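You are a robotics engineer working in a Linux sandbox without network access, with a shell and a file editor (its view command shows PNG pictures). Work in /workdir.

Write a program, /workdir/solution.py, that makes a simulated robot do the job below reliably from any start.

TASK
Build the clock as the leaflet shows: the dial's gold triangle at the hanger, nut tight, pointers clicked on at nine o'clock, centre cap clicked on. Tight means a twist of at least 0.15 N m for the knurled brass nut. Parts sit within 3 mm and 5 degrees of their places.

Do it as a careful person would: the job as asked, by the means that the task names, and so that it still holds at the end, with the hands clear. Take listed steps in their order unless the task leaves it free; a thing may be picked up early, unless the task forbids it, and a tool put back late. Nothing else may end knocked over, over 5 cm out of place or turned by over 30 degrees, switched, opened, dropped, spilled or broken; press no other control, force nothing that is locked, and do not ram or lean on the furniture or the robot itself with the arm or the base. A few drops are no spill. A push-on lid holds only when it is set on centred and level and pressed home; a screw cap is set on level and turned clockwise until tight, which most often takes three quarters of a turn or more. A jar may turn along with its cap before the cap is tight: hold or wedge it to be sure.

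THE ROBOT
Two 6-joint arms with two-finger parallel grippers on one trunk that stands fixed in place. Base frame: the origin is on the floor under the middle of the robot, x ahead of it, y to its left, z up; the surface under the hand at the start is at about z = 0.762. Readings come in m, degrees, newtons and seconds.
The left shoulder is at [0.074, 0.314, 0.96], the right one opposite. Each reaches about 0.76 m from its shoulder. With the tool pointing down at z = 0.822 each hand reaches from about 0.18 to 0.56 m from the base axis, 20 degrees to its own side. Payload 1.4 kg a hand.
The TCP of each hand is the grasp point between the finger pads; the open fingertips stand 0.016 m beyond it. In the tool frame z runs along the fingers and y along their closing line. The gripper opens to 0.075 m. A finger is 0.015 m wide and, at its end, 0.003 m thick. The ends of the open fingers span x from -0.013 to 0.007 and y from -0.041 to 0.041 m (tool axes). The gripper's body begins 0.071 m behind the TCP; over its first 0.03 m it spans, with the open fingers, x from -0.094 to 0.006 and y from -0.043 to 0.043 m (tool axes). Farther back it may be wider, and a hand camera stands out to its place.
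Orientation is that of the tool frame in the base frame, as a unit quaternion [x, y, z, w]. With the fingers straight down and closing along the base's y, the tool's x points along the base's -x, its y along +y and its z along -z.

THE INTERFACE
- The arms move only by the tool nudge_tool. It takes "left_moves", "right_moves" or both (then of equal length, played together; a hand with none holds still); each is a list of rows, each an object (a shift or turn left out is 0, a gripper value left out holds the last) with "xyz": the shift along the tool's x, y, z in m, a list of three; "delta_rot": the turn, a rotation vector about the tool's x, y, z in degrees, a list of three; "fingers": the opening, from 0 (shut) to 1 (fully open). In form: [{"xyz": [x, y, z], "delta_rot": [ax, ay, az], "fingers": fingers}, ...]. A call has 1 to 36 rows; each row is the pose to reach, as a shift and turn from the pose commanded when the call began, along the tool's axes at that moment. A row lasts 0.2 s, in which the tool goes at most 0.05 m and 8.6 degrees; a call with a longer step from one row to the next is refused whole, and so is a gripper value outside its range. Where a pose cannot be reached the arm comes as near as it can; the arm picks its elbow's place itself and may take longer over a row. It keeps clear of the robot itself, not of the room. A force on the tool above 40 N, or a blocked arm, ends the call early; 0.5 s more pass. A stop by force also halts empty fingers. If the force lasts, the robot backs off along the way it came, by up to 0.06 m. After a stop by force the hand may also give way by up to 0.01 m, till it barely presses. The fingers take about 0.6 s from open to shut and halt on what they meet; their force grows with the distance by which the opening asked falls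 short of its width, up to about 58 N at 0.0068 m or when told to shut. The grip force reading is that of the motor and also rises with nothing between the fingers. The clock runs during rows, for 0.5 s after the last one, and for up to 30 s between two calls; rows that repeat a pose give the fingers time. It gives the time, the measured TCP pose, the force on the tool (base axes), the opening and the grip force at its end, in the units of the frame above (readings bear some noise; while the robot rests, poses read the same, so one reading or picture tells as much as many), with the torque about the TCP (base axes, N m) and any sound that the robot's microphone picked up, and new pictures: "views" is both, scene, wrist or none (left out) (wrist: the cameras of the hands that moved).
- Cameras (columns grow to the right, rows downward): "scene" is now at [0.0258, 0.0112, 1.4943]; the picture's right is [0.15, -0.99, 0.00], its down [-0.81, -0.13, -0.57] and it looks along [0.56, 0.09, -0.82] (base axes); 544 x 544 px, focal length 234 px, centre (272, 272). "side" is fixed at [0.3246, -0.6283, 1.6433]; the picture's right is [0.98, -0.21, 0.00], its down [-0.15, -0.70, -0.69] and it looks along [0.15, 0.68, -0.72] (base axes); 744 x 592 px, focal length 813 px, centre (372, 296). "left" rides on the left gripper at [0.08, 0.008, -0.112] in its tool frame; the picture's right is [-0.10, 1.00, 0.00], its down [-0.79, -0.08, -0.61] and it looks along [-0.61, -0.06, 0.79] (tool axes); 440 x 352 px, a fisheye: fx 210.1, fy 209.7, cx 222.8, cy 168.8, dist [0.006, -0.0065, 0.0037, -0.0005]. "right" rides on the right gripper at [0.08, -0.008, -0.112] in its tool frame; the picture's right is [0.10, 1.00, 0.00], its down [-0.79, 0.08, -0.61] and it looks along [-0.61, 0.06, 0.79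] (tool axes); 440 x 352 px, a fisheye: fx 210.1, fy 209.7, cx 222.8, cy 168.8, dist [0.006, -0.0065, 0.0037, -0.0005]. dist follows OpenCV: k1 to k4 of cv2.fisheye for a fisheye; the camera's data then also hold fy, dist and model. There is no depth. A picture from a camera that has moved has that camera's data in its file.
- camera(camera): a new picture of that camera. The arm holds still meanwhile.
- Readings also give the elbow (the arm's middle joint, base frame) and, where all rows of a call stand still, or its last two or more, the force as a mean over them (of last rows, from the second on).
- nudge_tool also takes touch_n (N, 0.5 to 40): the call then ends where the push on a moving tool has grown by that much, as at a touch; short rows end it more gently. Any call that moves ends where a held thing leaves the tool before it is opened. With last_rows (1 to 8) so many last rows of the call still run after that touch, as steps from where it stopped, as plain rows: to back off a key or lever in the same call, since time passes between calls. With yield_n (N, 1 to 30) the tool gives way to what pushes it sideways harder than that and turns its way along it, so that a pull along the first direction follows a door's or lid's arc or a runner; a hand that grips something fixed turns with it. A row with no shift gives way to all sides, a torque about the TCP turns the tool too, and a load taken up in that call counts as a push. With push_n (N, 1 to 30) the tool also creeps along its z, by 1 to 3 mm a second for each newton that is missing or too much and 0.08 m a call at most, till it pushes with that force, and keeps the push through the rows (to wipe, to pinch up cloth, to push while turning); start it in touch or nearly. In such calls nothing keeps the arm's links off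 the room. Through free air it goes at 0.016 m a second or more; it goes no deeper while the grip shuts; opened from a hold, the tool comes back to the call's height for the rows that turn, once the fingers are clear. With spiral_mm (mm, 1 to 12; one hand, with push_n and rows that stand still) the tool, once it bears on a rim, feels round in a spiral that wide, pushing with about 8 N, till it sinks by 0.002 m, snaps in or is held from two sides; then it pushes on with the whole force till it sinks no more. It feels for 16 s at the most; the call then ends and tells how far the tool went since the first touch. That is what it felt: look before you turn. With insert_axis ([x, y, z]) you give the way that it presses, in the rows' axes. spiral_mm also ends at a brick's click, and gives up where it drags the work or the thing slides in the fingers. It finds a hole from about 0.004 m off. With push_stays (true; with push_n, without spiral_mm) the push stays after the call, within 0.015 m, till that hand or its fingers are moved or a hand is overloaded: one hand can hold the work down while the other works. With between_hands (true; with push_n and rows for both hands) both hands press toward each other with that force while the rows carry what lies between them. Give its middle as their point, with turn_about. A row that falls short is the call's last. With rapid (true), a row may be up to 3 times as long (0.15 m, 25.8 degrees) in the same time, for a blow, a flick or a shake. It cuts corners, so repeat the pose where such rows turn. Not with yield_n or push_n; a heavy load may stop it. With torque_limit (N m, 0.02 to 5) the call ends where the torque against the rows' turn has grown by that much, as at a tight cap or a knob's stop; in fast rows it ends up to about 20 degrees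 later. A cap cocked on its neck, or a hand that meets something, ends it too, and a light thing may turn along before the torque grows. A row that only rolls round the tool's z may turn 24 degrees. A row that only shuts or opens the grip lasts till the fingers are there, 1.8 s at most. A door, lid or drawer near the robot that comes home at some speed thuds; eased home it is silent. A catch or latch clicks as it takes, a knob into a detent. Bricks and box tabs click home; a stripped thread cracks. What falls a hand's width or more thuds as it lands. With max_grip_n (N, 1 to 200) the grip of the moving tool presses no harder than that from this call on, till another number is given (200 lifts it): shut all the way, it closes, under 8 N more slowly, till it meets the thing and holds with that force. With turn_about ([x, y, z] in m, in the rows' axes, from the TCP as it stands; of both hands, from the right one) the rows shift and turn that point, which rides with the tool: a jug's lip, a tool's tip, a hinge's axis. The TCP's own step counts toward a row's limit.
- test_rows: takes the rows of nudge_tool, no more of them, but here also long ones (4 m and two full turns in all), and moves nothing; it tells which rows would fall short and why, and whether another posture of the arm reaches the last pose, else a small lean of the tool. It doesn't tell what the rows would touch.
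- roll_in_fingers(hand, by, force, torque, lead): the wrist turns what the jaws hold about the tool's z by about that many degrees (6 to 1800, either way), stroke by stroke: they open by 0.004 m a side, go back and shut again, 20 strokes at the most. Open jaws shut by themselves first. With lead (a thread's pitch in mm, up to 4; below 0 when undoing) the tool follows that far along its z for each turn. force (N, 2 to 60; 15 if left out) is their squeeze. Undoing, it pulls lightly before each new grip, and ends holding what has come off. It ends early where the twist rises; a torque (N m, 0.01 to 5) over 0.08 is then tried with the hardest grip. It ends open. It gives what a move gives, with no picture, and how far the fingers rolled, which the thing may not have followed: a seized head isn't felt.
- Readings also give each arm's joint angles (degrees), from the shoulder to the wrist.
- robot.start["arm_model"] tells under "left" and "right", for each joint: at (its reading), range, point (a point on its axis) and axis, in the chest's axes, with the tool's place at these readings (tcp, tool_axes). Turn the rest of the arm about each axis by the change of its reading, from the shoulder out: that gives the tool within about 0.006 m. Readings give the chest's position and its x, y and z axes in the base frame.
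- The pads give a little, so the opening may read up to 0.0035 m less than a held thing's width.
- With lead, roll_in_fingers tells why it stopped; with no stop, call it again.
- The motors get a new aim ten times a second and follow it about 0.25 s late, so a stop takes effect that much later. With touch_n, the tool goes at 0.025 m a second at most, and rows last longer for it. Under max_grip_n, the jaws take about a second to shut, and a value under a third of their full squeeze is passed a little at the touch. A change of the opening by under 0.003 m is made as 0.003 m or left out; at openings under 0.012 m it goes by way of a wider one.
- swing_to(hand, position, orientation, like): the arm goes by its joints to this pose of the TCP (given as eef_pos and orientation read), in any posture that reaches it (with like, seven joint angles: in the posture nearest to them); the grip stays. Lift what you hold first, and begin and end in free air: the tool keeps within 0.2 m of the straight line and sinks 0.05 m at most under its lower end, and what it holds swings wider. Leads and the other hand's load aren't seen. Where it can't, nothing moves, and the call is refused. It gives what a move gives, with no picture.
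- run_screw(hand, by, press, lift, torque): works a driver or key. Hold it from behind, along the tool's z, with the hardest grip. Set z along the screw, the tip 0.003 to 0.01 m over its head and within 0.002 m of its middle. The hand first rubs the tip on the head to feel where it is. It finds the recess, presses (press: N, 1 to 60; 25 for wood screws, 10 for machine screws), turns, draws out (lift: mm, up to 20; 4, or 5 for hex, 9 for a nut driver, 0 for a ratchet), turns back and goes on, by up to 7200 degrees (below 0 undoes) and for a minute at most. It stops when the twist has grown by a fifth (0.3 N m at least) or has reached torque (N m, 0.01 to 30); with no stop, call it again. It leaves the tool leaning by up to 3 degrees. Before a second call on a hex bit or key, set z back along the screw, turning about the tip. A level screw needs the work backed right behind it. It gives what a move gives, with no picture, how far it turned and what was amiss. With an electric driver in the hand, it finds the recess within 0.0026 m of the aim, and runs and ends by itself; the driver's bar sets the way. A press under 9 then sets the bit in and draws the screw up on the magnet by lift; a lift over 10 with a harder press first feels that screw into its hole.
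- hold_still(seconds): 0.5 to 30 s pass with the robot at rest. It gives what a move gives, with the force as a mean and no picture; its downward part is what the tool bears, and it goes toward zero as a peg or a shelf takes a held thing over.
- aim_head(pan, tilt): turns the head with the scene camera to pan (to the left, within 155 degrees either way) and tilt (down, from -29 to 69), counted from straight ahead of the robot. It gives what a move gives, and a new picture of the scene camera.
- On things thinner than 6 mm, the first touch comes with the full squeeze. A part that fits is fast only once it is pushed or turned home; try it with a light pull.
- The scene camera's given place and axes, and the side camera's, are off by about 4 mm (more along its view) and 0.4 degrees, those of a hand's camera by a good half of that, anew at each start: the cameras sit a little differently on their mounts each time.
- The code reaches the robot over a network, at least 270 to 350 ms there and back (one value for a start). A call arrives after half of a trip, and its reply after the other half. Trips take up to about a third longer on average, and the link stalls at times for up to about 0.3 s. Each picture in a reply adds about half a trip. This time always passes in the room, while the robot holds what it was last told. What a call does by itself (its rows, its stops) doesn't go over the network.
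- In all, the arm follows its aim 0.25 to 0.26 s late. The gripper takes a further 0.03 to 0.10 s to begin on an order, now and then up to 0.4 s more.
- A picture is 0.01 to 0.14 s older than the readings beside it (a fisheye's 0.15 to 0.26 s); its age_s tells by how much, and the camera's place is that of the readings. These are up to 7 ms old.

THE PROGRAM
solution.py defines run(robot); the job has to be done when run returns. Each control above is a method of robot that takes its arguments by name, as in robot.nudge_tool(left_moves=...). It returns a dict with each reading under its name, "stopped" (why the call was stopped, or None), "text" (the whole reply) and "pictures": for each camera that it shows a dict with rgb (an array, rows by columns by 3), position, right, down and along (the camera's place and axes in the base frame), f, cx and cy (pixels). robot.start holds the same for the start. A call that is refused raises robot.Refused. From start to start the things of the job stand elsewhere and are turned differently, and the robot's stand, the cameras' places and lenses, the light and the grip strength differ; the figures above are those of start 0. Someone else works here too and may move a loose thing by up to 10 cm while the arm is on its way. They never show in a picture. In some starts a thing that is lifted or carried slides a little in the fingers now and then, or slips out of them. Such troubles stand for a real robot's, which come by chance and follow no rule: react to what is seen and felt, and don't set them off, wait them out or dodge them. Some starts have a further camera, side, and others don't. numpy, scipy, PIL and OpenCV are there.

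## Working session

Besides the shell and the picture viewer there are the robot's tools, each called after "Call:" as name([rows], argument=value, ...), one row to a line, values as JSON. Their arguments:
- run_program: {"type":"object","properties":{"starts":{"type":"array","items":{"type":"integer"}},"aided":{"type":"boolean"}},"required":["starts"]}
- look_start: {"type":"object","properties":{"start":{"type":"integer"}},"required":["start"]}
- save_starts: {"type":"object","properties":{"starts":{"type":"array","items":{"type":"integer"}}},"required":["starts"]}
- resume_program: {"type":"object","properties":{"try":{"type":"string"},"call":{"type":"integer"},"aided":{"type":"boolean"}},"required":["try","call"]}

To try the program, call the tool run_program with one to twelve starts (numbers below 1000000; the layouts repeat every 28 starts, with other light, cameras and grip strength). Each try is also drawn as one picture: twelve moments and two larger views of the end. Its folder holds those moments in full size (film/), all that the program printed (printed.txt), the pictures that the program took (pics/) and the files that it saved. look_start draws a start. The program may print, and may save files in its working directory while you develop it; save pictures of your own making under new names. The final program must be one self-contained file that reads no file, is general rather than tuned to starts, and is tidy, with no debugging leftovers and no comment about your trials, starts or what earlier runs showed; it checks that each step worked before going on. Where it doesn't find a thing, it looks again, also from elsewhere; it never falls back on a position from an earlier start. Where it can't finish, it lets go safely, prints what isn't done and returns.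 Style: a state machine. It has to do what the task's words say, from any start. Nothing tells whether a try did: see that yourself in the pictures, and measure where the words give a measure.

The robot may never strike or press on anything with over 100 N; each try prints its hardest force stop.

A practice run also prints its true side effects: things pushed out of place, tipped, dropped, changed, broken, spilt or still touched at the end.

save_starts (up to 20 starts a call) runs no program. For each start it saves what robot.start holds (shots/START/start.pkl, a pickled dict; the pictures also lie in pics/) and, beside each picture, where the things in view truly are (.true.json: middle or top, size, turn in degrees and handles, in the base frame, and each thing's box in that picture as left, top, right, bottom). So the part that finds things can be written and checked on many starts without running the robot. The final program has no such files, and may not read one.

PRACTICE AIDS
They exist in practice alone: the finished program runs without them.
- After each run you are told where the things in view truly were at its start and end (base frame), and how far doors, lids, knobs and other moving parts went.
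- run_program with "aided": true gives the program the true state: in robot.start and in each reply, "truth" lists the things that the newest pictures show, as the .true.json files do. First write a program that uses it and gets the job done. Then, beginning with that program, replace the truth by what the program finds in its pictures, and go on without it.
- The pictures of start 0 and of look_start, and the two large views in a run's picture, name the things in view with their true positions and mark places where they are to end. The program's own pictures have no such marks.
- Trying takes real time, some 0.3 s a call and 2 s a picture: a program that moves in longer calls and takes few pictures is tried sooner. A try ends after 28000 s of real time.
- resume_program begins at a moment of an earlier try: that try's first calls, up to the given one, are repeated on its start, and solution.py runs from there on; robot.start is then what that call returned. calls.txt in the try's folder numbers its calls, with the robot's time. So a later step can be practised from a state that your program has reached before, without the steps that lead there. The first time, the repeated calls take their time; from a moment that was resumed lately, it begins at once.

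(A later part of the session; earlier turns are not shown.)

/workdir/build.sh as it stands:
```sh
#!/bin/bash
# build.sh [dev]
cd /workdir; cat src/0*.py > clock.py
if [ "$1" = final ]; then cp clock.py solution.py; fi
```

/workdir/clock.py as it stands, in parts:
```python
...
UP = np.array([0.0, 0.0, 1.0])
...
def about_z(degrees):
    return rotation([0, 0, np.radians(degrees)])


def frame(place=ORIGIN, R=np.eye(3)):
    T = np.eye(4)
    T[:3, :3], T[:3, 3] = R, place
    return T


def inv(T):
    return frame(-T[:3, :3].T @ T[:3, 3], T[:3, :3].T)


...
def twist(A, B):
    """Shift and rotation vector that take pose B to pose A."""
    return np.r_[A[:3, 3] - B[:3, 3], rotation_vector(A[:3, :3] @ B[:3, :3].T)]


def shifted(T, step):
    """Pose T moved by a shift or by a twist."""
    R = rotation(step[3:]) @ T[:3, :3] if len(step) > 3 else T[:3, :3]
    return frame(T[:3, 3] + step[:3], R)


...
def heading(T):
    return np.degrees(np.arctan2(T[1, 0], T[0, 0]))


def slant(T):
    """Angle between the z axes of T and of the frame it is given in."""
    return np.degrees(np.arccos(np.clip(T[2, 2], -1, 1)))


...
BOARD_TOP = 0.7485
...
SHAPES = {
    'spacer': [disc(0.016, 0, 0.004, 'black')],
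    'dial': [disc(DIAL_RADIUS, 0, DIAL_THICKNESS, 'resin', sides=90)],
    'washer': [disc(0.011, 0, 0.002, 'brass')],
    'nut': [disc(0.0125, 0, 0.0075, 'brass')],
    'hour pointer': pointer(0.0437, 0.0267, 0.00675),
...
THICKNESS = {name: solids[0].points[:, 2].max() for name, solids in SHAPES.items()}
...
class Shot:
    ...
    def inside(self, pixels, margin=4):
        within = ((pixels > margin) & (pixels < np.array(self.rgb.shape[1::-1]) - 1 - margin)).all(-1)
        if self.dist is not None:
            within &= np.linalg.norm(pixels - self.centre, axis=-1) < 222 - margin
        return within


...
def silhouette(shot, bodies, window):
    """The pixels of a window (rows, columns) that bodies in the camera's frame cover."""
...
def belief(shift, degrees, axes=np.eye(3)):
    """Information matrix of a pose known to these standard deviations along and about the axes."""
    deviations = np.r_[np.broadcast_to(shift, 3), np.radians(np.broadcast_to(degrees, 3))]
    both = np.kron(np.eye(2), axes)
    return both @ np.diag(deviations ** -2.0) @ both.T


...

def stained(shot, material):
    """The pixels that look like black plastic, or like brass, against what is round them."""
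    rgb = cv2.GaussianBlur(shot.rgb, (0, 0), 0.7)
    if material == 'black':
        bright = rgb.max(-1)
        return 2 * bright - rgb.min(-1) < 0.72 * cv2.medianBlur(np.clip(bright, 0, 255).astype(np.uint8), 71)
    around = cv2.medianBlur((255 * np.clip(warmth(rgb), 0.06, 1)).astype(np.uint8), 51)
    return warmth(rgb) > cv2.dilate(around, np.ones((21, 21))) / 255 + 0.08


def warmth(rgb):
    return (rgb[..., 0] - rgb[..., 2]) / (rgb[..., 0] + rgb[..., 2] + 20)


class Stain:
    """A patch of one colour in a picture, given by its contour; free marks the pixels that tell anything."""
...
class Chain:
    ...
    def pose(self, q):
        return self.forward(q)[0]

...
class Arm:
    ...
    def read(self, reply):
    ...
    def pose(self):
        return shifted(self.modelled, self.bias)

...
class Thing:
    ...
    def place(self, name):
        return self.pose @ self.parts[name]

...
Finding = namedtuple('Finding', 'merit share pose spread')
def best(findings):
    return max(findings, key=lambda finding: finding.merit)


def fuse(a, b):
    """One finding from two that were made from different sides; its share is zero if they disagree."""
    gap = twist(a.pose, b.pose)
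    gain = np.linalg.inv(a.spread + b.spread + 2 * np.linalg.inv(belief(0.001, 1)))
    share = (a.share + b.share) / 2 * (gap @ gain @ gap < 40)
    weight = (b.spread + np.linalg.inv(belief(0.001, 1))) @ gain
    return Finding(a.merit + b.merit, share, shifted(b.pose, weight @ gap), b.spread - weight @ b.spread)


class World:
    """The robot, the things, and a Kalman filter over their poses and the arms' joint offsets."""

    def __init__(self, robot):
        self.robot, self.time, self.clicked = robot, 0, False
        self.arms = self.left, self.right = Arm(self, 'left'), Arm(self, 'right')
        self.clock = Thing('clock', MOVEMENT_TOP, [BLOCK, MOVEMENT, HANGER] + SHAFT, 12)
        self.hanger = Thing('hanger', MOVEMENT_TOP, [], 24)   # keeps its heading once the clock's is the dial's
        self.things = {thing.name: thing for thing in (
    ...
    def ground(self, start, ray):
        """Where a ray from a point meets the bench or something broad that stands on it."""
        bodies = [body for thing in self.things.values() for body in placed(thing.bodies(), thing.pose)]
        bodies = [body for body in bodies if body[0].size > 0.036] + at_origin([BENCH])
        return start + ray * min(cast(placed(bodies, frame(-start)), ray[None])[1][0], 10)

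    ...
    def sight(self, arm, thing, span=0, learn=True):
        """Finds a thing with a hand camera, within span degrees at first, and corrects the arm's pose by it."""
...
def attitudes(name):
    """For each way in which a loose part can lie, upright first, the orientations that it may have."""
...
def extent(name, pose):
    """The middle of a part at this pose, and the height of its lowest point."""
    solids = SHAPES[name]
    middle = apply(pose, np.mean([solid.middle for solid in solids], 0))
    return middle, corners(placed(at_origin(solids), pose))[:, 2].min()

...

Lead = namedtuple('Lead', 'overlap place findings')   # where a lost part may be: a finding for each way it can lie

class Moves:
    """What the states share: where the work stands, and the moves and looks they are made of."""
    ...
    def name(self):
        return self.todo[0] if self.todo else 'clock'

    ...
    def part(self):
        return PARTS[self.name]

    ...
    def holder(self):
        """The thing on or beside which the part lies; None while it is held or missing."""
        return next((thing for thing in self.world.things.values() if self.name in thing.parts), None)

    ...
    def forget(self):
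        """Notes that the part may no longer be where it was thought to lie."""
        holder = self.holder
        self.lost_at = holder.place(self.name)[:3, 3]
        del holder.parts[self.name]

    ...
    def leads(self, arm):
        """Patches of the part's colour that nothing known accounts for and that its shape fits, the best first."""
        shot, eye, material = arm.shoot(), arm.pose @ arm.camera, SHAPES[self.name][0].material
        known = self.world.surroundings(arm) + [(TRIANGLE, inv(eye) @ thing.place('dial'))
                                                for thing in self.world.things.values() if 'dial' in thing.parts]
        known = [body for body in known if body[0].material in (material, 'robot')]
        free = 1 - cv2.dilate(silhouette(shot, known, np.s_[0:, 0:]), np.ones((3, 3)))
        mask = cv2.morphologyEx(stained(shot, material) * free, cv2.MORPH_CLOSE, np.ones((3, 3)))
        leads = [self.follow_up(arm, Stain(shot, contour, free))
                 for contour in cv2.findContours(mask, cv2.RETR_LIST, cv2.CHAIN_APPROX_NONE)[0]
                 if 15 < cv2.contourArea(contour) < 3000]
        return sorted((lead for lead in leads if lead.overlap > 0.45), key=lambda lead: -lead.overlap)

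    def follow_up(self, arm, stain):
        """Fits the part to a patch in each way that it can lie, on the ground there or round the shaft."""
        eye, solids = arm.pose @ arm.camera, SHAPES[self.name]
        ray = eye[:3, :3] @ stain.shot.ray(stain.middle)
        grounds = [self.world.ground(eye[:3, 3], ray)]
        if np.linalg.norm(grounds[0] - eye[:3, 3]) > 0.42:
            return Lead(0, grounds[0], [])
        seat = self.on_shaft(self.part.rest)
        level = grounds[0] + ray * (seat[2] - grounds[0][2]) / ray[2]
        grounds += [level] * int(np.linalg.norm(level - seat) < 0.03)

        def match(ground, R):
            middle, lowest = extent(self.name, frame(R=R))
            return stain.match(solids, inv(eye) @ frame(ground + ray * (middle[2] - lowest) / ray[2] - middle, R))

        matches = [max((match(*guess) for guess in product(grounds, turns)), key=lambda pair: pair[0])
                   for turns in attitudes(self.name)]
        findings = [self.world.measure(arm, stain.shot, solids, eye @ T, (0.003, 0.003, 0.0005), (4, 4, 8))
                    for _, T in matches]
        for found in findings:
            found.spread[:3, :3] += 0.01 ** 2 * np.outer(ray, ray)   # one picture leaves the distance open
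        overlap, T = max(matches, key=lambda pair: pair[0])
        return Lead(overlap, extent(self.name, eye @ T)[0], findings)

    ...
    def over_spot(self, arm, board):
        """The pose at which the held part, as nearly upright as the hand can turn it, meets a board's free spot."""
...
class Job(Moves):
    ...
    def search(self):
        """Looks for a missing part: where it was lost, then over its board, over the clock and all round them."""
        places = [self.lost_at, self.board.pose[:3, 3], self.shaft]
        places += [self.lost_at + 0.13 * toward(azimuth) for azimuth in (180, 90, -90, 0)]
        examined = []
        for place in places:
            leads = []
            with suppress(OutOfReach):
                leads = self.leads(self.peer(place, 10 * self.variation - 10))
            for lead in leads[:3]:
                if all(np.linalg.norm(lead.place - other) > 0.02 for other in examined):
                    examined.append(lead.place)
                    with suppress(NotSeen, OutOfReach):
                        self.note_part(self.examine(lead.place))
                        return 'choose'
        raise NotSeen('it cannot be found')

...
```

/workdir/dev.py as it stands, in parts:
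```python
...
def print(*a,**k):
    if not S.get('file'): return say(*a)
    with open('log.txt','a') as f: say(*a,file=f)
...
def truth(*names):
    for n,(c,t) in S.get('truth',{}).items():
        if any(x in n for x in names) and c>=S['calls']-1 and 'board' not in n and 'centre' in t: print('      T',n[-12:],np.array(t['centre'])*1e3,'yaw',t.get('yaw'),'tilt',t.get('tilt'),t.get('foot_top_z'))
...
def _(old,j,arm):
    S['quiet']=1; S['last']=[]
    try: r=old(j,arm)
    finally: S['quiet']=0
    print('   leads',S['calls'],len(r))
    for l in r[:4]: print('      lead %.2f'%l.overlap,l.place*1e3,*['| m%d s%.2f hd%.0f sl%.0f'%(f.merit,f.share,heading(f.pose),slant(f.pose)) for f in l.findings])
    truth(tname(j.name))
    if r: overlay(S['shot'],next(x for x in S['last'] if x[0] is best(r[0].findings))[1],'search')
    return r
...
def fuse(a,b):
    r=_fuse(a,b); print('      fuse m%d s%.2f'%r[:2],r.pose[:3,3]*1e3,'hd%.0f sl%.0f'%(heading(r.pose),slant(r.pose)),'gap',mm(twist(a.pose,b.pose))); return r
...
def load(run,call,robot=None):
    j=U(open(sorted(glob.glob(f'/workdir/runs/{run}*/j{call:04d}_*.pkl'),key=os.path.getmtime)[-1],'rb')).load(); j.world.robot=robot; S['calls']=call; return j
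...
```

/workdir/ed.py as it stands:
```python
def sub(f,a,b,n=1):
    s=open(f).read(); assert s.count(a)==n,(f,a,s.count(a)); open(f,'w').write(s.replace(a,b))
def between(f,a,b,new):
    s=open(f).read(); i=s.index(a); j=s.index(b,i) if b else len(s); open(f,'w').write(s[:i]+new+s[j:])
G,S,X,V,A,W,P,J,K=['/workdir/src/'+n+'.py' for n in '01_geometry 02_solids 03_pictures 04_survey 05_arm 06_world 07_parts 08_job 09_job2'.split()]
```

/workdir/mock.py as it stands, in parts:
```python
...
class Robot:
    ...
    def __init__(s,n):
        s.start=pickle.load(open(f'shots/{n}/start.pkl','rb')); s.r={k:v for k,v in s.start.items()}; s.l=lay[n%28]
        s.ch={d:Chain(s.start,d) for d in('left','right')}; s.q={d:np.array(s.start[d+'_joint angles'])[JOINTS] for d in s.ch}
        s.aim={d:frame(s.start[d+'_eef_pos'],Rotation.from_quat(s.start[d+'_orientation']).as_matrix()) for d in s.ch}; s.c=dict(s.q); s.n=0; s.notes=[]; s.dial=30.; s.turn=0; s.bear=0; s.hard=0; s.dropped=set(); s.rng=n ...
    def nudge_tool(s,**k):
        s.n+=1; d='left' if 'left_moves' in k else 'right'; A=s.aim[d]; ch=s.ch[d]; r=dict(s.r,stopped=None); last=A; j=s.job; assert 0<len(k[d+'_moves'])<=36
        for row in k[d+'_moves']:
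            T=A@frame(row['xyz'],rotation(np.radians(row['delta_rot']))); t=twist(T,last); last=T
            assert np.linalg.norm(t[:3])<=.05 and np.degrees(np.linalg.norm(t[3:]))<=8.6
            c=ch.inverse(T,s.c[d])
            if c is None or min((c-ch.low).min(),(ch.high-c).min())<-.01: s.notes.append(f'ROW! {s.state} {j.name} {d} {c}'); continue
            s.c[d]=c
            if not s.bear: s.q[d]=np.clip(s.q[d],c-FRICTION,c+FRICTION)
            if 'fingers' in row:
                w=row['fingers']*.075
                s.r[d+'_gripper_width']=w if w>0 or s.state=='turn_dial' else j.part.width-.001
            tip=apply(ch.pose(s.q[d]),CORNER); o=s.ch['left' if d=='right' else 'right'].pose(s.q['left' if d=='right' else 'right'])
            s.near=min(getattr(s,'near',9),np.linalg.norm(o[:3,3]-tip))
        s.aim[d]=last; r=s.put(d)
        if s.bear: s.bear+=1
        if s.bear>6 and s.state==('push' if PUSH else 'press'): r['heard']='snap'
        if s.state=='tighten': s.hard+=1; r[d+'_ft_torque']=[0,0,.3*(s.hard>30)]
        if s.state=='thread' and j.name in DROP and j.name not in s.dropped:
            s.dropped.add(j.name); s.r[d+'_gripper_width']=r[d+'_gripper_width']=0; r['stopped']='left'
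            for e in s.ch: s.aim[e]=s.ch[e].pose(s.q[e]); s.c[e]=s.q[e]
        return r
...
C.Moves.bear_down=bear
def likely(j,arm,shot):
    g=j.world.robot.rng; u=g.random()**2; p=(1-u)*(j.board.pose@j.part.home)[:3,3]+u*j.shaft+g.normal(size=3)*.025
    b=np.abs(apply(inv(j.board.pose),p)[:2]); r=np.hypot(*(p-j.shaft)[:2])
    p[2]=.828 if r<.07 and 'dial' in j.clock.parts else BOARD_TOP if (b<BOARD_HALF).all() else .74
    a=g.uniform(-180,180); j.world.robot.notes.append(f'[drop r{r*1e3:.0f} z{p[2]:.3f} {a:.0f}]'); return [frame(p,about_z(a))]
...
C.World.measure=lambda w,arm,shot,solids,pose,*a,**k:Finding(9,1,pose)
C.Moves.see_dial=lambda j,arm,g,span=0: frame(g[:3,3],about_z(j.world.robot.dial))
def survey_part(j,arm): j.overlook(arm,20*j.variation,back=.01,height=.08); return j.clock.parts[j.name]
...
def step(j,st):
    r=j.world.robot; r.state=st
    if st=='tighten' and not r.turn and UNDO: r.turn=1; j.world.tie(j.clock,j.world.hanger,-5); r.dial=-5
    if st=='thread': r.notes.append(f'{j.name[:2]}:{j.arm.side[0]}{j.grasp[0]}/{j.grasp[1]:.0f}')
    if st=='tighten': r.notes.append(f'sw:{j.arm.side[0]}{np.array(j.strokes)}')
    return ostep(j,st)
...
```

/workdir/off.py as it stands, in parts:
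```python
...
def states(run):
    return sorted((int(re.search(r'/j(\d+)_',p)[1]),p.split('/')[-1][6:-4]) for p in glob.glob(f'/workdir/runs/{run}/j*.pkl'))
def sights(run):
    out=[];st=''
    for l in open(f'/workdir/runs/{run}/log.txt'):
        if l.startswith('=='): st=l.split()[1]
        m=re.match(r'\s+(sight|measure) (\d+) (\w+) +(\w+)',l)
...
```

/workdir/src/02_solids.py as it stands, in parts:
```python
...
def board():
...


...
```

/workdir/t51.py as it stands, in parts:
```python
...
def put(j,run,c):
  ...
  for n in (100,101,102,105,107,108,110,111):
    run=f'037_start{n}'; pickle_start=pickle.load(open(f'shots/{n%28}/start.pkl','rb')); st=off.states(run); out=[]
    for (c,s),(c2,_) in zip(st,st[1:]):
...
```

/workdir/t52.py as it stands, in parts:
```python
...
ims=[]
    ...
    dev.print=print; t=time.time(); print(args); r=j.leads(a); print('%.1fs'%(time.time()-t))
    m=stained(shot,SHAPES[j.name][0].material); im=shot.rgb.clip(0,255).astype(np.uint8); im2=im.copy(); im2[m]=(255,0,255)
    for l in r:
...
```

View /workdir/v/m.png

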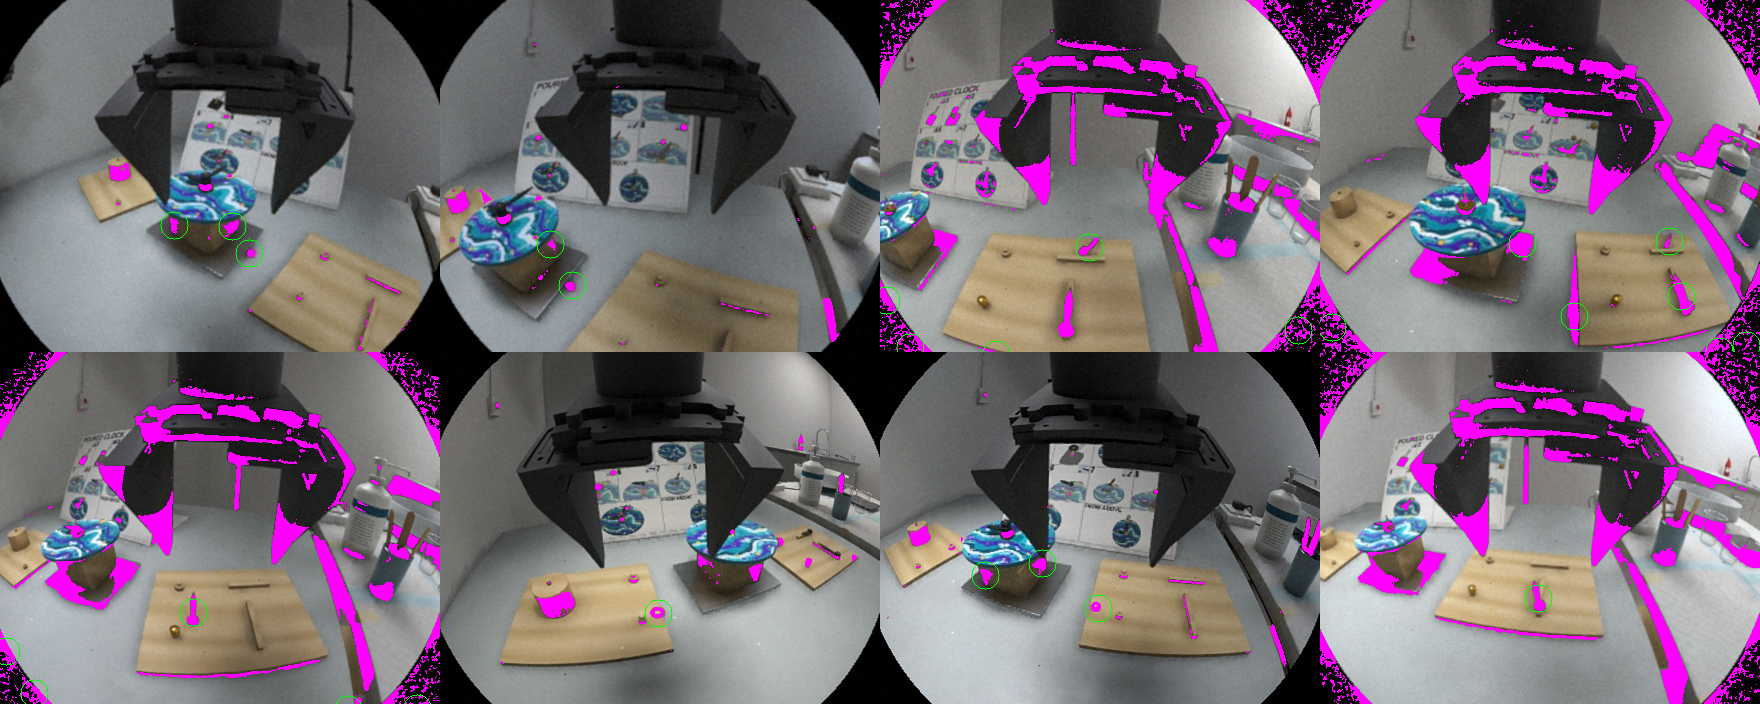

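```bash
cd /workdir; cat > e_tmp.py <<'E'
from ed import *
sub(X,"< 0.72 * cv2.medianBlur","< 0.62 * cv2.medianBlur")
sub(J,"        free = 1 - cv2.dilate(silhouette(shot, known, np.s_[0:, 0:]), np.ones((3, 3)))\n","        free = 1 - cv2.dilate(silhouette(shot, known, np.s_[0:, 0:]), np.ones((3, 3)))\n        free *= shot.inside(np.moveaxis(np.indices(free.shape)[::-1], 0, -1))\n")
E
python3 e_tmp.py; ./build.sh; python3 t52.py | grep -v "m0 s0.00"; cat > t53.py <<'E'
import t51,pickle,off,dev,sys
from clock import *
from builtins import print
import clock as C
for n in map(int,sys.argv[1:]):
    run=f'037_start{n}'; t51.pickle_start=pickle.load(open(f'shots/{n%28}/start.pkl','rb')); st=off.states(run)
    for (c,s),(c2,_) in zip(st,st[1:]):
        if not s.startswith('fetch_') or 'dial' in s: continue
        j=dev.load(run,c)
        if j.astray or j.threaded: continue
        pics=[x[2] for x in off.sights(run) if x[1]=='sight' and c<x[2]<c2][:2]
        for k,cc in enumerate(pics):
            a,shot=t51.put(j,run,cc); dev.S['shot']=shot
            j.world.sight(a,j.holder,span=9 if k==0 else 3); j.world.sight(a,j.holder)
        home=j.holder.place(j.name); j.forget(); mid=extent(j.name,home)[0]
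        g=j.world.ground; j.world.ground=lambda s,r:(lambda p:p+r*.0087/r[2] if np.linalg.norm(p-mid)<.04 else p)(g(s,r))
        r=j.leads(a); t=[l for l in r if np.linalg.norm(l.place-mid)<.02]
        print(n,j.name[:3],len(r),*(['rank',[l is t[0] for l in r].index(True),'%.2f'%t[0].overlap,*['| m%d s%.2f'%f[:2] for f in t[0].findings]] if t else ['NONE']),'  others',*['%.2f/%.2f'%(l.overlap,max(f.share for f in l.findings)) for l in r if not t or l is not t[0]][:3],flush=True)
E
(python3 t53.py 100 101 102 105 > v/a.txt 2>&1 &  python3 t53.py 107 108 110 111 > v/b.txt 2>&1; wait); cat v/a.txt v/b.txt | sort -k2,2 -s
```

```text
('040_start118', 932, 'cap', 'clock')
   leads 1 3
      lead 0.81 [530.5 -28.  746. ] | m2 s0.57 hd1 sl0 | m9 s0.85 hd4 sl89 | m7 s0.77 hd31 sl90
      lead 0.58 [505.5 109.2 746.5] | m-5 s0.31 hd0 sl0 | m-7 s0.23 hd-41 sl90 | m-5 s0.31 hd-18 sl90
      lead 0.48 [569.3  27.7 748. ] | m-7 s0.23 hd-0 sl0 | m-5 s0.31 hd-89 sl90 | m-7 s0.23 hd-82 sl90
0.3s
('040_start118', 941, 'cap', 'pointer board')
   leads 1 3
      lead 0.85 [531.2 -30.5 746.7] | m2 s0.56 hd-0 sl0 | m-1 s0.47 hd69 sl92 | m3 s0.60 hd46 sl91
      lead 0.68 [581.1  51.4 748.5] | m2 s0.50 hd0 sl1 | m-5 s0.17 hd80 sl90 | m-4 s0.25 hd47 sl90
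      lead 0.51 [ 573.3 -390.3  744.3] | m-3 s0.38 hd0 sl1 | m1 s0.54 hd2 sl90 | m1 s0.54 hd82 sl89
0.3s
('040_start123', 714, 'hour pointer', 'pointer board')
   leads 1 3
      lead 0.70 [ 607.7 -489.3  747.1] | m1 s0.52 hd54 sl2 | m4 s0.56 hd51 sl89 | m2 s0.53 hd58 sl92 | m4 s0.57 hd56 sl173
      lead 0.63 [ 604.9 -258.1  756.3] | m21 s0.86 hd-34 sl2 | m24 s0.88 hd-37 sl91 | m32 s1.00 hd-30 sl92 | m18 s0.78 hd-32 sl175
      lead 0.56 [ 473.2 -410.   741.8] | m0 s0.50 hd-170 sl1 | m-6 s0.42 hd171 sl84 | m-4 s0.45 hd-167 sl95 | m-5 s0.44 hd-174 sl175
1.1s
('040_start123', 767, 'hour pointer', 'clock')
   leads 1 3
      lead 0.67 [461.2 -85.5 747.5] | m8 s0.64 hd-170 sl3 | m-11 s0.38 hd-174 sl90 | m1 s0.51 hd-164 sl91 | m7 s0.63 hd-171 sl173
      lead 0.60 [582.2   7.8 742.6] | m-21 s0.20 hd118 sl1 | m-13 s0.26 hd117 sl90 | m-7 s0.39 hd121 sl88 | m7 s0.63 hd145 sl175
      lead 0.47 [495.5 118.8 741.6] | m-7 s0.39 hd-103 sl5 | m-6 s0.42 hd-88 sl92 | m-13 s0.31 hd-85 sl90 | m-2 s0.47 hd-91 sl173
1.9s
('036_start27', 815, 'minute pointer', 'pointer board')
   leads 1 2
      lead 0.66 [ 504.2 -157.9  757.8] | m39 s0.98 hd15 sl1 | m-3 s0.46 hd12 sl84 | m4 s0.56 hd12 sl98 | m38 s1.00 hd15 sl175
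      lead 0.51 [ 457.6 -408.2  742.8] | m5 s0.56 hd173 sl1 | m-6 s0.43 hd-175 sl92 | m15 s0.67 hd-179 sl89 | m-9 s0.40 hd170 sl173
0.8s
('036_start8', 206, 'washer', 'dial board')
   leads 1 1
      lead 0.73 [494.3 251.4 749.6] | m19 s1.00 hd-8 sl3
0.1s
('036_start1', 899, 'cap', 'pointer board')
   leads 1 3
      lead 0.90 [ 498.4 -192.1  753.9] | m11 s0.87 hd-1 sl1 | m5 s0.67 hd-21 sl88 | m8 s0.79 hd54 sl89
      lead 0.52 [510.2  24.9 748.4] | m-5 s0.25 hd0 sl0 | m-6 s0.25 hd-72 sl90 | m-6 s0.25 hd-8 sl90
      lead 0.49 [580.3 -62.2 749.2] | m-2 s0.42 hd0 sl1 | m-2 s0.42 hd-59 sl91 | m-6 s0.25 hd-71 sl90
0.5s
('037_start104', 1006, 'minute pointer', 'pointer board')
   leads 1 1
      lead 0.71 [ 479.3 -270.4  757.2] | m34 s0.95 hd13 sl4 | m5 s0.57 hd14 sl98 | m-12 s0.32 hd15 sl82 | m36 s0.95 hd13 sl179
1.0s
                                        ~^^^^^^^^^^^^^^^^^
           ~~~^^^^^^^
                          ~~~~~~~~~~^^^^^^^^^^^^^^^^^^^^^^^^^^^^
                                   ^^^^^^^^^^^^
                                        ~^^^^^^^^^^^^^^^^^
           ~~~^^^^^^^
                          ~~~~~~~~~~^^^^^^^^^^^^^^^^^^^^^^^^^^^^
                                   ^^^^^^^^^^^^
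  File "/workdir/clock.py", line 1437, in leads
  File "/workdir/clock.py", line 362, in silhouette
  File "/workdir/clock.py", line 1437, in leads
  File "/workdir/clock.py", line 362, in silhouette
  File "/workdir/dev.py", line 19, in <lambda>
  File "/workdir/dev.py", line 137, in _
  File "/workdir/dev.py", line 19, in <lambda>
  File "/workdir/dev.py", line 137, in _
  File "/workdir/t53.py", line 17, in <module>
  File "/workdir/t53.py", line 17, in <module>
AttributeError: 'Solid' object has no attribute 'points'
AttributeError: 'Solid' object has no attribute 'points'
Traceback (most recent call last):
Traceback (most recent call last):
```

```bash
cd /workdir; cat > e_tmp.py <<'E'
from ed import *
between(X,"def stained(","def warmth(",'''def likeness(shot, material):
    """How much each pixel looks like black plastic, or like brass, against what is round it; 1 is just enough."""
    rgb = cv2.GaussianBlur(shot.rgb, (0, 0), 0.7)
    if material == 'black':
        around = cv2.medianBlur(np.clip(rgb.max(-1), 1, 255).astype(np.uint8), 71)
        return (1 - (2 * rgb.max(-1) - rgb.min(-1)) / around) / 0.28
    around = cv2.medianBlur((255 * np.clip(warmth(rgb), 0.06, 1)).astype(np.uint8), 51)
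    return (warmth(rgb) - cv2.dilate(around, np.ones((21, 21))) / 255) / 0.08


''')
between(J,"        mask = cv2.morphologyEx(stained","    def follow_up",'''        masks = [cv2.morphologyEx((likeness(shot, material) > level) * free, cv2.MORPH_CLOSE, np.ones((3, 3)))
                 for level in (1, 1.5)]
        leads = [self.follow_up(arm, Stain(shot, contour, free)) for mask in masks
                 for contour in cv2.findContours(mask, cv2.RETR_LIST, cv2.CHAIN_APPROX_NONE)[0]
                 if 15 < cv2.contourArea(contour) < 3000]
        return sorted((lead for lead in leads if lead.score > 0.45), key=lambda lead: -lead.score)

''')
sub(J,"return Lead(overlap, extent(self.name, eye @ T)[0], findings)","return Lead(overlap * np.sqrt(best(findings).share), extent(self.name, eye @ T)[0], findings)")
sub(J,"'overlap place findings')   # where a lost part may be: a finding for each way it can lie","'score place findings')   # where a lost part may be, with a finding for each way it can lie")
sub(K,"for lead in leads[:3]:","for lead in leads[:4]:")
for f in ('dev.py','t53.py'):
    s=open(f).read().replace('.overlap','.score'); open(f,'w').write(s)
sub('t53.py',"        if j.astray or","        j.tipped=False\n        for th in j.world.things.values():\n            for s_ in th.solids: s_.points=np.vstack([s_.starts,s_.ends])\n        if j.astray or")
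sub('t52.py',"m=stained(shot,SHAPES[j.name][0].material)","m=likeness(shot,SHAPES[j.name][0].material)>1")
E
python3 e_tmp.py; ./build.sh; python3 t52.py | cut -c1-60 | grep -v "^[0-9.]*s$"
(python3 t53.py 100 101 102 105 > v/a.txt 2>&1 &  python3 t53.py 107 108 110 111 > v/b.txt 2>&1; wait); cat v/a.txt v/b.txt | sort -k2,2 -s
```

```text
('040_start118', 932, 'cap', 'clock')
   leads 1 2
      lead 0.75 [530.5 -28.  746. ] | m2 s0.57 hd1 sl0 | m9 
      lead 0.64 [530.4 -28.5 746. ] | m2 s0.57 hd0 sl0 | m9 
('040_start118', 941, 'cap', 'pointer board')
   leads 1 3
      lead 0.68 [527.1 -27.  747.1] | m0 s0.50 hd0 sl0 | m5 
      lead 0.66 [531.2 -30.5 746.7] | m2 s0.56 hd-0 sl0 | m-
      lead 0.48 [581.1  51.4 748.5] | m2 s0.50 hd0 sl1 | m-5
('040_start123', 714, 'hour pointer', 'pointer board')
   leads 1 3
      lead 0.67 [ 606.6 -258.4  757.3] | m21 s0.86 hd-33 sl2
      lead 0.55 [ 605.1 -486.3  747.1] | m7 s0.61 hd52 sl5 |
      lead 0.54 [ 604.8 -258.1  756.3] | m21 s0.86 hd-33 sl2
('040_start123', 767, 'hour pointer', 'clock')
   leads 1 4
      lead 0.60 [ 488.6 -235.8  757.5] | m8 s0.72 hd178 sl2 
      lead 0.55 [ 605.5 -253.3  759.4] | m2 s0.56 hd-39 sl2 
      lead 0.49 [464.7 -85.5 749.3] | m1 s0.52 hd178 sl3 | m
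      lead 0.49 [501.1 120.8 742.6] | m-5 s0.41 hd-111 sl3 |
('036_start27', 815, 'minute pointer', 'pointer board')
   leads 1 3
      lead 0.69 [ 506.6 -156.8  751.6] | m39 s0.98 hd15 sl1 
      lead 0.67 [ 504.1 -157.9  757.8] | m40 s1.00 hd15 sl1 
      lead 0.46 [ 455.7 -406.6  745.1] | m3 s0.53 hd4 sl2 | 
('036_start8', 206, 'washer', 'dial board')
   leads 1 2
      lead 0.73 [494.3 251.4 749.6] | m19 s1.00 hd-8 sl3
      lead 0.66 [494.1 254.2 748.7] | m16 s1.00 hd3 sl3
('036_start1', 899, 'cap', 'pointer board')
   leads 1 2
      lead 0.84 [ 498.4 -192.1  753.9] | m11 s0.87 hd-1 sl1 
      lead 0.81 [ 499.7 -191.7  754.9] | m11 s0.87 hd-1 sl1 
('037_start104', 1006, 'minute pointer', 'pointer board')
   leads 1 2
      lead 0.78 [ 483.3 -270.2  751.7] | m34 s0.95 hd13 sl4 
      lead 0.67 [ 479.1 -270.4  757.2] | m34 s0.95 hd13 sl4 
100 cap 4 rank 0 0.85 | m26 s0.96 | m20 s0.86 | m28 s1.00   others 0.84/0.96 0.57/0.58 0.53/0.54
101 cap 2 rank 0 0.89 | m27 s1.00 | m21 s0.89 | m23 s0.93   others 0.88/1.00
102 cap 2 rank 0 0.90 | m28 s1.00 | m22 s0.89 | m24 s0.93   others 0.85/1.00
105 cap 2 rank 0 0.88 | m29 s1.00 | m20 s0.86 | m23 s0.90   others 0.85/1.00
107 cap 2 rank 0 0.82 | m18 s0.82 | m12 s0.71 | m15 s0.78   others 0.80/0.79
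108 cap 2 rank 0 0.74 | m11 s0.70 | m9 s0.67 | m13 s0.74   others 0.71/0.62
110 cap 2 rank 0 0.82 | m22 s0.89 | m18 s0.82 | m12 s0.71   others 0.82/0.86
111 cap 2 rank 0 0.87 | m27 s0.97 | m4 s0.57 | m14 s0.75   others 0.86/0.90
100 hou 2 rank 0 0.82 | m57 s1.00 | m11 s0.59 | m-3 s0.47 | m28 s0.74   others 0.77/0.98
101 hou 3 rank 0 0.85 | m50 s0.95 | m22 s0.68 | m13 s0.61 | m28 s0.72   others 0.76/0.95 0.47/0.39
102 hou 3 rank 0 0.87 | m53 s0.98 | m19 s0.66 | m16 s0.65 | m36 s0.82   others 0.81/0.98 0.61/0.77
105 hou 3 rank 0 0.87 | m60 s1.00 | m21 s0.68 | m14 s0.62 | m44 s0.89   others 0.79/1.00 0.57/0.67
107 hou 4 rank 0 0.85 | m55 s1.00 | m19 s0.67 | m10 s0.59 | m30 s0.78   others 0.76/1.00 0.75/0.85 0.67/0.92
108 hou 2 rank 0 0.86 | m51 s0.96 | m30 s0.77 | m20 s0.68 | m41 s0.87   others 0.81/0.96
110 hou 3 rank 0 0.87 | m58 s1.00 | m13 s0.61 | m12 s0.60 | m35 s0.82   others 0.77/1.00 0.49/0.58
111 hou 3 rank 0 0.86 | m53 s0.96 | m11 s0.60 | m17 s0.65 | m26 s0.72   others 0.76/0.96 0.60/0.64
100 min 4 rank 0 0.84 | m60 s0.98 | m24 s0.69 | m41 s0.82 | m17 s0.63   others 0.73/0.98 0.53/0.73 0.45/0.76
101 min 4 rank 0 0.80 | m67 s1.00 | m43 s0.82 | m38 s0.79 | m43 s0.84   others 0.72/1.00 0.61/0.58 0.50/0.68
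102 min 2 rank 0 0.83 | m66 s1.00 | m36 s0.77 | m36 s0.78 | m37 s0.79   others 0.75/1.00
105 min 4 rank 0 0.80 | m67 s1.00 | m40 s0.79 | m40 s0.79 | m43 s0.82   others 0.74/1.00 0.60/0.75 0.50/0.70
107 min 2 rank 0 0.80 | m65 s1.00 | m41 s0.81 | m39 s0.80 | m31 s0.75   others 0.70/1.00
108 min 3 rank 0 0.83 | m65 s1.00 | m28 s0.71 | m51 s0.89 | m46 s0.86   others 0.80/1.00 0.55/0.74
110 min 3 rank 0 0.79 | m64 s0.98 | m41 s0.78 | m37 s0.78 | m36 s0.76   others 0.72/0.99 0.45/0.59
111 min 2 rank 0 0.80 | m65 s0.99 | m37 s0.76 | m45 s0.83 | m37 s0.78   others 0.70/0.99
100 nut 2 rank 0 0.92 | m48 s1.00 | m-1 s0.49 | m0 s0.50   others 0.90/1.00
101 nut 2 rank 0 0.92 | m42 s0.96 | m11 s0.61 | m39 s0.90   others 0.91/1.00
102 nut 2 rank 0 0.91 | m43 s0.96 | m-3 s0.47 | m1 s0.51   others 0.89/0.96
105 nut 2 rank 0 0.93 | m48 s1.00 | m0 s0.50 | m-1 s0.49   others 0.89/0.98
107 nut 2 rank 0 0.93 | m47 s1.00 | m38 s0.88 | m-9 s0.41   others 0.90/1.00
108 nut 2 rank 0 0.88 | m27 s0.80 | m35 s0.87 | m35 s0.87   others 0.85/0.89
110 nut 2 rank 0 0.89 | m39 s0.91 | m-2 s0.48 | m30 s0.80   others 0.87/0.98
111 nut 2 rank 0 0.91 | m44 s0.96 | m0 s0.50 | m29 s0.78   others 0.86/0.96
100 spa 2 rank 0 0.88 | m51 s0.96   others 0.87/0.96
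101 spa 2 rank 0 0.92 | m56 s1.00   others 0.89/1.00
102 spa 2 rank 0 0.92 | m56 s1.00   others 0.90/1.00
105 spa 2 rank 0 0.93 | m54 s0.98   others 0.87/0.98
107 spa 2 rank 0 0.93 | m56 s1.00   others 0.87/1.00
108 spa 2 rank 0 0.90 | m54 s1.00   others 0.88/1.00
110 spa 2 rank 0 0.92 | m55 s1.00   others 0.90/1.00
111 spa 2 rank 0 0.89 | m50 s0.95   others 0.87/0.95
100 was 2 rank 0 0.92 | m37 s1.00   others 0.84/0.97
101 was 2 rank 0 0.93 | m38 s1.00   others 0.86/1.00
102 was 2 rank 0 0.93 | m38 s1.00   others 0.88/1.00
105 was 2 rank 0 0.91 | m37 s1.00   others 0.85/1.00
107 was 2 rank 0 0.91 | m34 s0.95   others 0.86/0.95
108 was 2 rank 0 0.87 | m27 s0.89   others 0.79/0.89
110 was 2 rank 0 0.92 | m35 s0.97   others 0.85/0.97
111 was 2 rank 0 0.91 | m36 s0.97   others 0.87/0.97
```

```bash
cd /workdir; cat > e_tmp.py <<'E'
from ed import *
between(W,"def fuse(a, b):","class World",'''def fuse(a, b):
    """One finding from two that were made from different sides; its share is zero if they disagree."""
    gap, blur = twist(a.pose, b.pose), np.linalg.inv(belief(0.001, 1))   # blur: how well a camera's pose is known
    both = np.linalg.inv(a.spread + b.spread + 2 * blur)
    discord, gain = gap @ both @ gap, (b.spread + blur) @ both
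    return Finding(a.merit + b.merit - discord / 2, (a.share + b.share) / 2 * (discord < 40),
                   shifted(b.pose, gain @ gap), b.spread - gain @ b.spread)


''')
M='/workdir/mock.py'
between(M,"def likely(j,arm,shot):","C.Moves.see_dial=",'''def truth(j):
    g=j.world.robot.rng; r_=j.world.robot; a=g.uniform(-180,180)
    if r_.laid: return frame(j.lost_at*[1,1,0]+BOARD_TOP*UP,about_z(a))
    u=g.random()**2; p=(1-u)*(j.board.pose@j.part.home)[:3,3]+u*j.shaft+g.normal(size=3)*.025
    p=j.world.ground(p*[1,1,0]+UP,-UP); ways=attitudes(j.name)[:3]; k=g.integers(len(ways)); R=ways[k][g.integers(len(ways[k]))]
    r_.notes.append(f'[{j.name[:3]} r{np.hypot(*(p-j.shaft)[:2])*1e3:.0f} z{p[2]:.3f} k{k} {heading(R):.0f}]'); return frame(p-extent(j.name,frame(R=R))[1]*UP,R)
def leads(j,arm):
    r=j.world.robot
    if r.lies is None: r.lies=truth(j)
    f=Finding(50,1,r.lies,np.eye(6)*1e-6); return [Lead(1,r.lies[:3,3],[f])]
C.Moves.leads=leads
C.World.measure=lambda w,arm,shot,solids,pose,*a,**k:Finding(9,1,pose,None)
''')
sub(M,"s.empty=False","s.empty=False; s.lies=None; s.laid=False")
sub(M,"else j.part.width-.001","else (THICKNESS[j.name] if j.tipped else j.part.width)-.001")
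sub(M,"    if st=='thread': r.notes","    if st=='lay_out':\n        r.laid=True; r.lies=None; b=j.world.things['dial board' if j.arm.side=='left' else 'pointer board']\n        with suppress(OutOfReach): r.notes.append('lay%.0f'%slant(j.over_spot(j.arm,b)@j.arm.load))\n    if st=='done': r.laid=False; r.lies=None\n    if st=='thread': r.notes")
E
python3 e_tmp.py; ./build.sh; (DROP="spa was nut hou min cap" python3 mock.py 0 1 2 3 4 5 > v/a.txt 2>&1 & DROP="spa was nut hou min cap" python3 mock.py 6 7 8 9 10 11 > v/b.txt 2>&1; wait); cat v/a.txt v/b.txt | cut -c1-900
```

```text
0 y0.16 spacer: left washer: left nut: left hour pointer: left hour pointer: neither hand can get at it hour pointer: neither hand can get at it hour pointer: neither hand can get at it hour pointer: neither hand can get at it hour pointer: neither hand can get at it hour pointer: neither hand can get at it hour pointer: neither hand can get at it hour pointer: neither hand can get at it Not done: the hour pointer is not fitted; the minute pointer is not fitted; the cap is not fitted. calls 468 near 0.102 sw sp:l26/-17 [spa r160 z0.749 k0 0] wa:l26/-17 [was r103 z0.740 k0 0] wa:l38/-17 nu:l40/-17 [nut r215 z0.749 k2 -60] nu:l36/-17 lay40 nu:l26/-17 sw:l[ 28.  33. -72.] ho:r48/46 [hou r329 z0.749 k0 -120] | minJ3 ('runu', ('l', 77, 65)) cond ('feho', ('r', 100, 38)) 108s
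1 y-0.04 spacer: left spacer: neither hand can get at it spacer: neither hand can get at it spacer: neither hand can get at it spacer: neither hand can get at it spacer: neither hand can get at it spacer: neither hand can get at it spacer: neither hand can get at it spacer: neither hand can get at it Not done: the spacer is not fitted; the dial is not fitted; the washer is not fitted; the nut is not fitted; the hour pointer is not fitted; the minute pointer is not fitted; the cap is not fitted. calls 105 near 0.567 sw sp:l32/-36 [spa r17 z0.818 k0 0] | minJ3 ('fesp', ('l', 90, 47)) cond ('fesp', ('l', 90, 47)) 6s
2 y0.01 spacer: left washer: left nut: left hour pointer: left minute pointer: left cap: left cap: neither hand can get at it cap: neither hand can get at it cap: neither hand can get at it cap: neither hand can get at it cap: neither hand can get at it cap: neither hand can get at it cap: neither hand can get at it cap: neither hand can get at it Not done: the cap is not fitted. calls 597 near 0.107 sw sp:l26/-32 [spa r127 z0.740 k0 0] sp:l36/-32 wa:l26/-32 [was r216 z0.749 k0 0] wa:l28/-32 nu:r28/33 [nut r213 z0.749 k0 0] nu:r32/33 sw:l[ 36.  18. -87.] ho:r30/47 [hou r202 z0.749 k1 -156] ho:r32/33 lay40 ho:r34/3 mi:r30/31 [min r212 z0.749 k1 -108] mi:r32/33 mi:r36/63 ca:r30/33 [cap r31 z0.828 k0 0] | minJ3 ('thmi', ('r', 43, 65)) cond ('fesp', ('l', 87, 47)) 50s
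3 y0.06 spacer: left washer: left nut: left hour pointer: left minute pointer: left cap: left The clock is built. calls 549 near 0.106 sw sp:l26/-27 [spa r169 z0.749 k0 0] wa:l26/-27 [was r145 z0.740 k0 0] wa:l44/-27 nu:r34/37 [nut r154 z0.749 k2 80] nu:r38/37 lay40 sw:l[ 28.  23. -82.] ho:r36/45 [hou r168 z0.749 k2 102] ho:r40/37 ho:r42/67 mi:r36/34 [min r199 z0.749 k0 -108] mi:r42/66 ca:r36/37 [cap r168 z0.749 k1 20] ca:r38/37 | minJ3 ('thho', ('r', 49, 57)) cond ('fewa', ('l', 132, 29)) 48s
4 y0.06 spacer: left washer: left nut: left hour pointer: left minute pointer: left cap: left The clock is built. calls 564 near 0.106 sw sp:l26/-27 [spa r201 z0.740 k0 0] sp:l28/-27 wa:l26/-27 [was r25 z0.828 k0 0] wa:r44/37 nu:r34/37 [nut r154 z0.740 k2 -30] nu:r38/37 lay40 sw:l[ 28.  23. -82.] ho:r36/47 [hou r349 z0.749 k0 -126] ho:r42/7 mi:r36/35 [min r240 z0.740 k2 120] mi:l34/-27 mi:l26/3 ca:r36/37 [cap r105 z0.740 k2 70] ca:r44/37 ca:r38/37 | minJ3 ('thmi', ('l', 48, 70)) cond ('fenu', ('r', 128, 36)) 47s
5 y0.06 spacer: left spacer: neither hand can get at it spacer: neither hand can get at it spacer: neither hand can get at it spacer: neither hand can get at it spacer: neither hand can get at it spacer: neither hand can get at it spacer: neither hand can get at it spacer: neither hand can get at it Not done: the spacer is not fitted; the dial is not fitted; the washer is not fitted; the nut is not fitted; the hour pointer is not fitted; the minute pointer is not fitted; the cap is not fitted. calls 91 near 0.616 sw sp:l26/-27 [spa r73 z0.740 k0 0] | minJ3 ('fesp', ('l', 83, 53)) cond ('fesp', ('l', 83, 53)) 5s
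6 y0.06 spacer: left washer: left nut: left hour pointer: left minute pointer: left cap: left The clock is built. calls 526 near 0.106 sw sp:l26/-27 [spa r152 z0.740 k0 0] sp:l44/-27 wa:l26/-27 [was r110 z0.740 k0 0] wa:l32/-27 nu:r34/37 [nut r19 z0.828 k0 0] nu:l32/-27 sw:l[ 28.  23. -82.] ho:r36/47 [hou r240 z0.749 k0 -156] ho:r42/7 mi:r36/35 [min r261 z0.749 k1 -24] mi:r38/37 lay40 mi:r38/35 ca:r36/37 [cap r131 z0.740 k1 10] ca:r44/37 ca:r38/37 | minJ3 ('thho', ('r', 49, 57)) cond ('fesp', ('l', 125, 31)) 37s
7 y0.06 spacer: left spacer: neither hand can get at it spacer: neither hand can get at it spacer: neither hand can get at it spacer: neither hand can get at it spacer: neither hand can get at it spacer: neither hand can get at it spacer: neither hand can get at it spacer: neither hand can get at it Not done: the spacer is not fitted; the dial is not fitted; the washer is not fitted; the nut is not fitted; the hour pointer is not fitted; the minute pointer is not fitted; the cap is not fitted. calls 104 near 0.567 sw sp:l26/-27 [spa r14 z0.818 k0 0] | minJ3 ('fesp', ('l', 80, 53)) cond ('fesp', ('l', 80, 53)) 6s
8 y0.11 spacer: left spacer: neither hand can get at it spacer: neither hand can get at it spacer: neither hand can get at it spacer: neither hand can get at it spacer: neither hand can get at it spacer: neither hand can get at it spacer: neither hand can get at it spacer: neither hand can get at it Not done: the spacer is not fitted; the dial is not fitted; the washer is not fitted; the nut is not fitted; the hour pointer is not fitted; the minute pointer is not fitted; the cap is not fitted. calls 106 near 0.599 sw sp:l26/-22 [spa r33 z0.811 k0 0] | minJ3 ('fesp', ('l', 81, 53)) cond ('fesp', ('l', 81, 53)) 5s
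9 y-0.04 spacer: left washer: left nut: left hour pointer: left minute pointer: left minute pointer: neither hand can get at it minute pointer: neither hand can get at it minute pointer: neither hand can get at it minute pointer: neither hand can get at it minute pointer: neither hand can get at it minute pointer: neither hand can get at it minute pointer: neither hand can get at it minute pointer: neither hand can get at it Not done: the minute pointer is not fitted; the cap is not fitted. calls 528 near 0.107 sw sp:l32/-36 [spa r190 z0.749 k0 0] sp:l34/-36 wa:l32/-36 [was r38 z0.828 k0 0] wa:r30/29 nu:r26/29 [nut r162 z0.740 k1 50] nu:r40/29 lay40 sw:r[ 28.  74. -26.] ho:r26/47 [hou r347 z0.749 k2 -6] ho:r28/29 ho:r28/-1 mi:r26/26 [min r76 z0.740 k2 30] | minJ3 ('thho', ('r', 45, 69)) cond ('fesp', ('l', 92, 46)) 42s
10 y0.06 spacer: left washer: left nut: left hour pointer: left minute pointer: left cap: left The clock is built. calls 548 near 0.106 sw sp:l26/-27 [spa r207 z0.749 k0 0] wa:l26/-27 [was r119 z0.740 k0 0] wa:l36/-27 nu:r34/37 [nut r178 z0.749 k0 0] nu:r38/37 sw:l[ 28.  23. -82.] ho:r36/45 [hou r140 z0.740 k2 174] ho:r42/37 lay40 ho:r42/67 mi:r36/38 [min r251 z0.749 k2 60] mi:r38/37 mi:r40/18 ca:r36/37 [cap r244 z0.749 k1 0] ca:r38/37 | minJ3 ('thho', ('r', 49, 57)) cond ('feca', ('r', 129, 35)) 45s
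11 y0.06 spacer: left washer: left nut: left hour pointer: left minute pointer: left cap: left The clock is built. calls 543 near 0.106 sw sp:l26/-27 [spa r150 z0.740 k0 0] wa:l26/-27 [was r235 z0.749 k0 0] nu:r34/37 [nut r154 z0.740 k1 50] nu:r38/37 lay40 sw:l[ 28.  23. -82.] ho:r36/48 [hou r137 z0.740 k0 -162] ho:r44/7 mi:r36/37 [min r290 z0.749 k2 -48] mi:r38/37 mi:r42/67 ca:r36/37 [cap r187 z0.749 k0 0] ca:l32/-27 | minJ3 ('thmi', ('r', 49, 57)) cond ('fenu', ('r', 130, 35)) 44s
```

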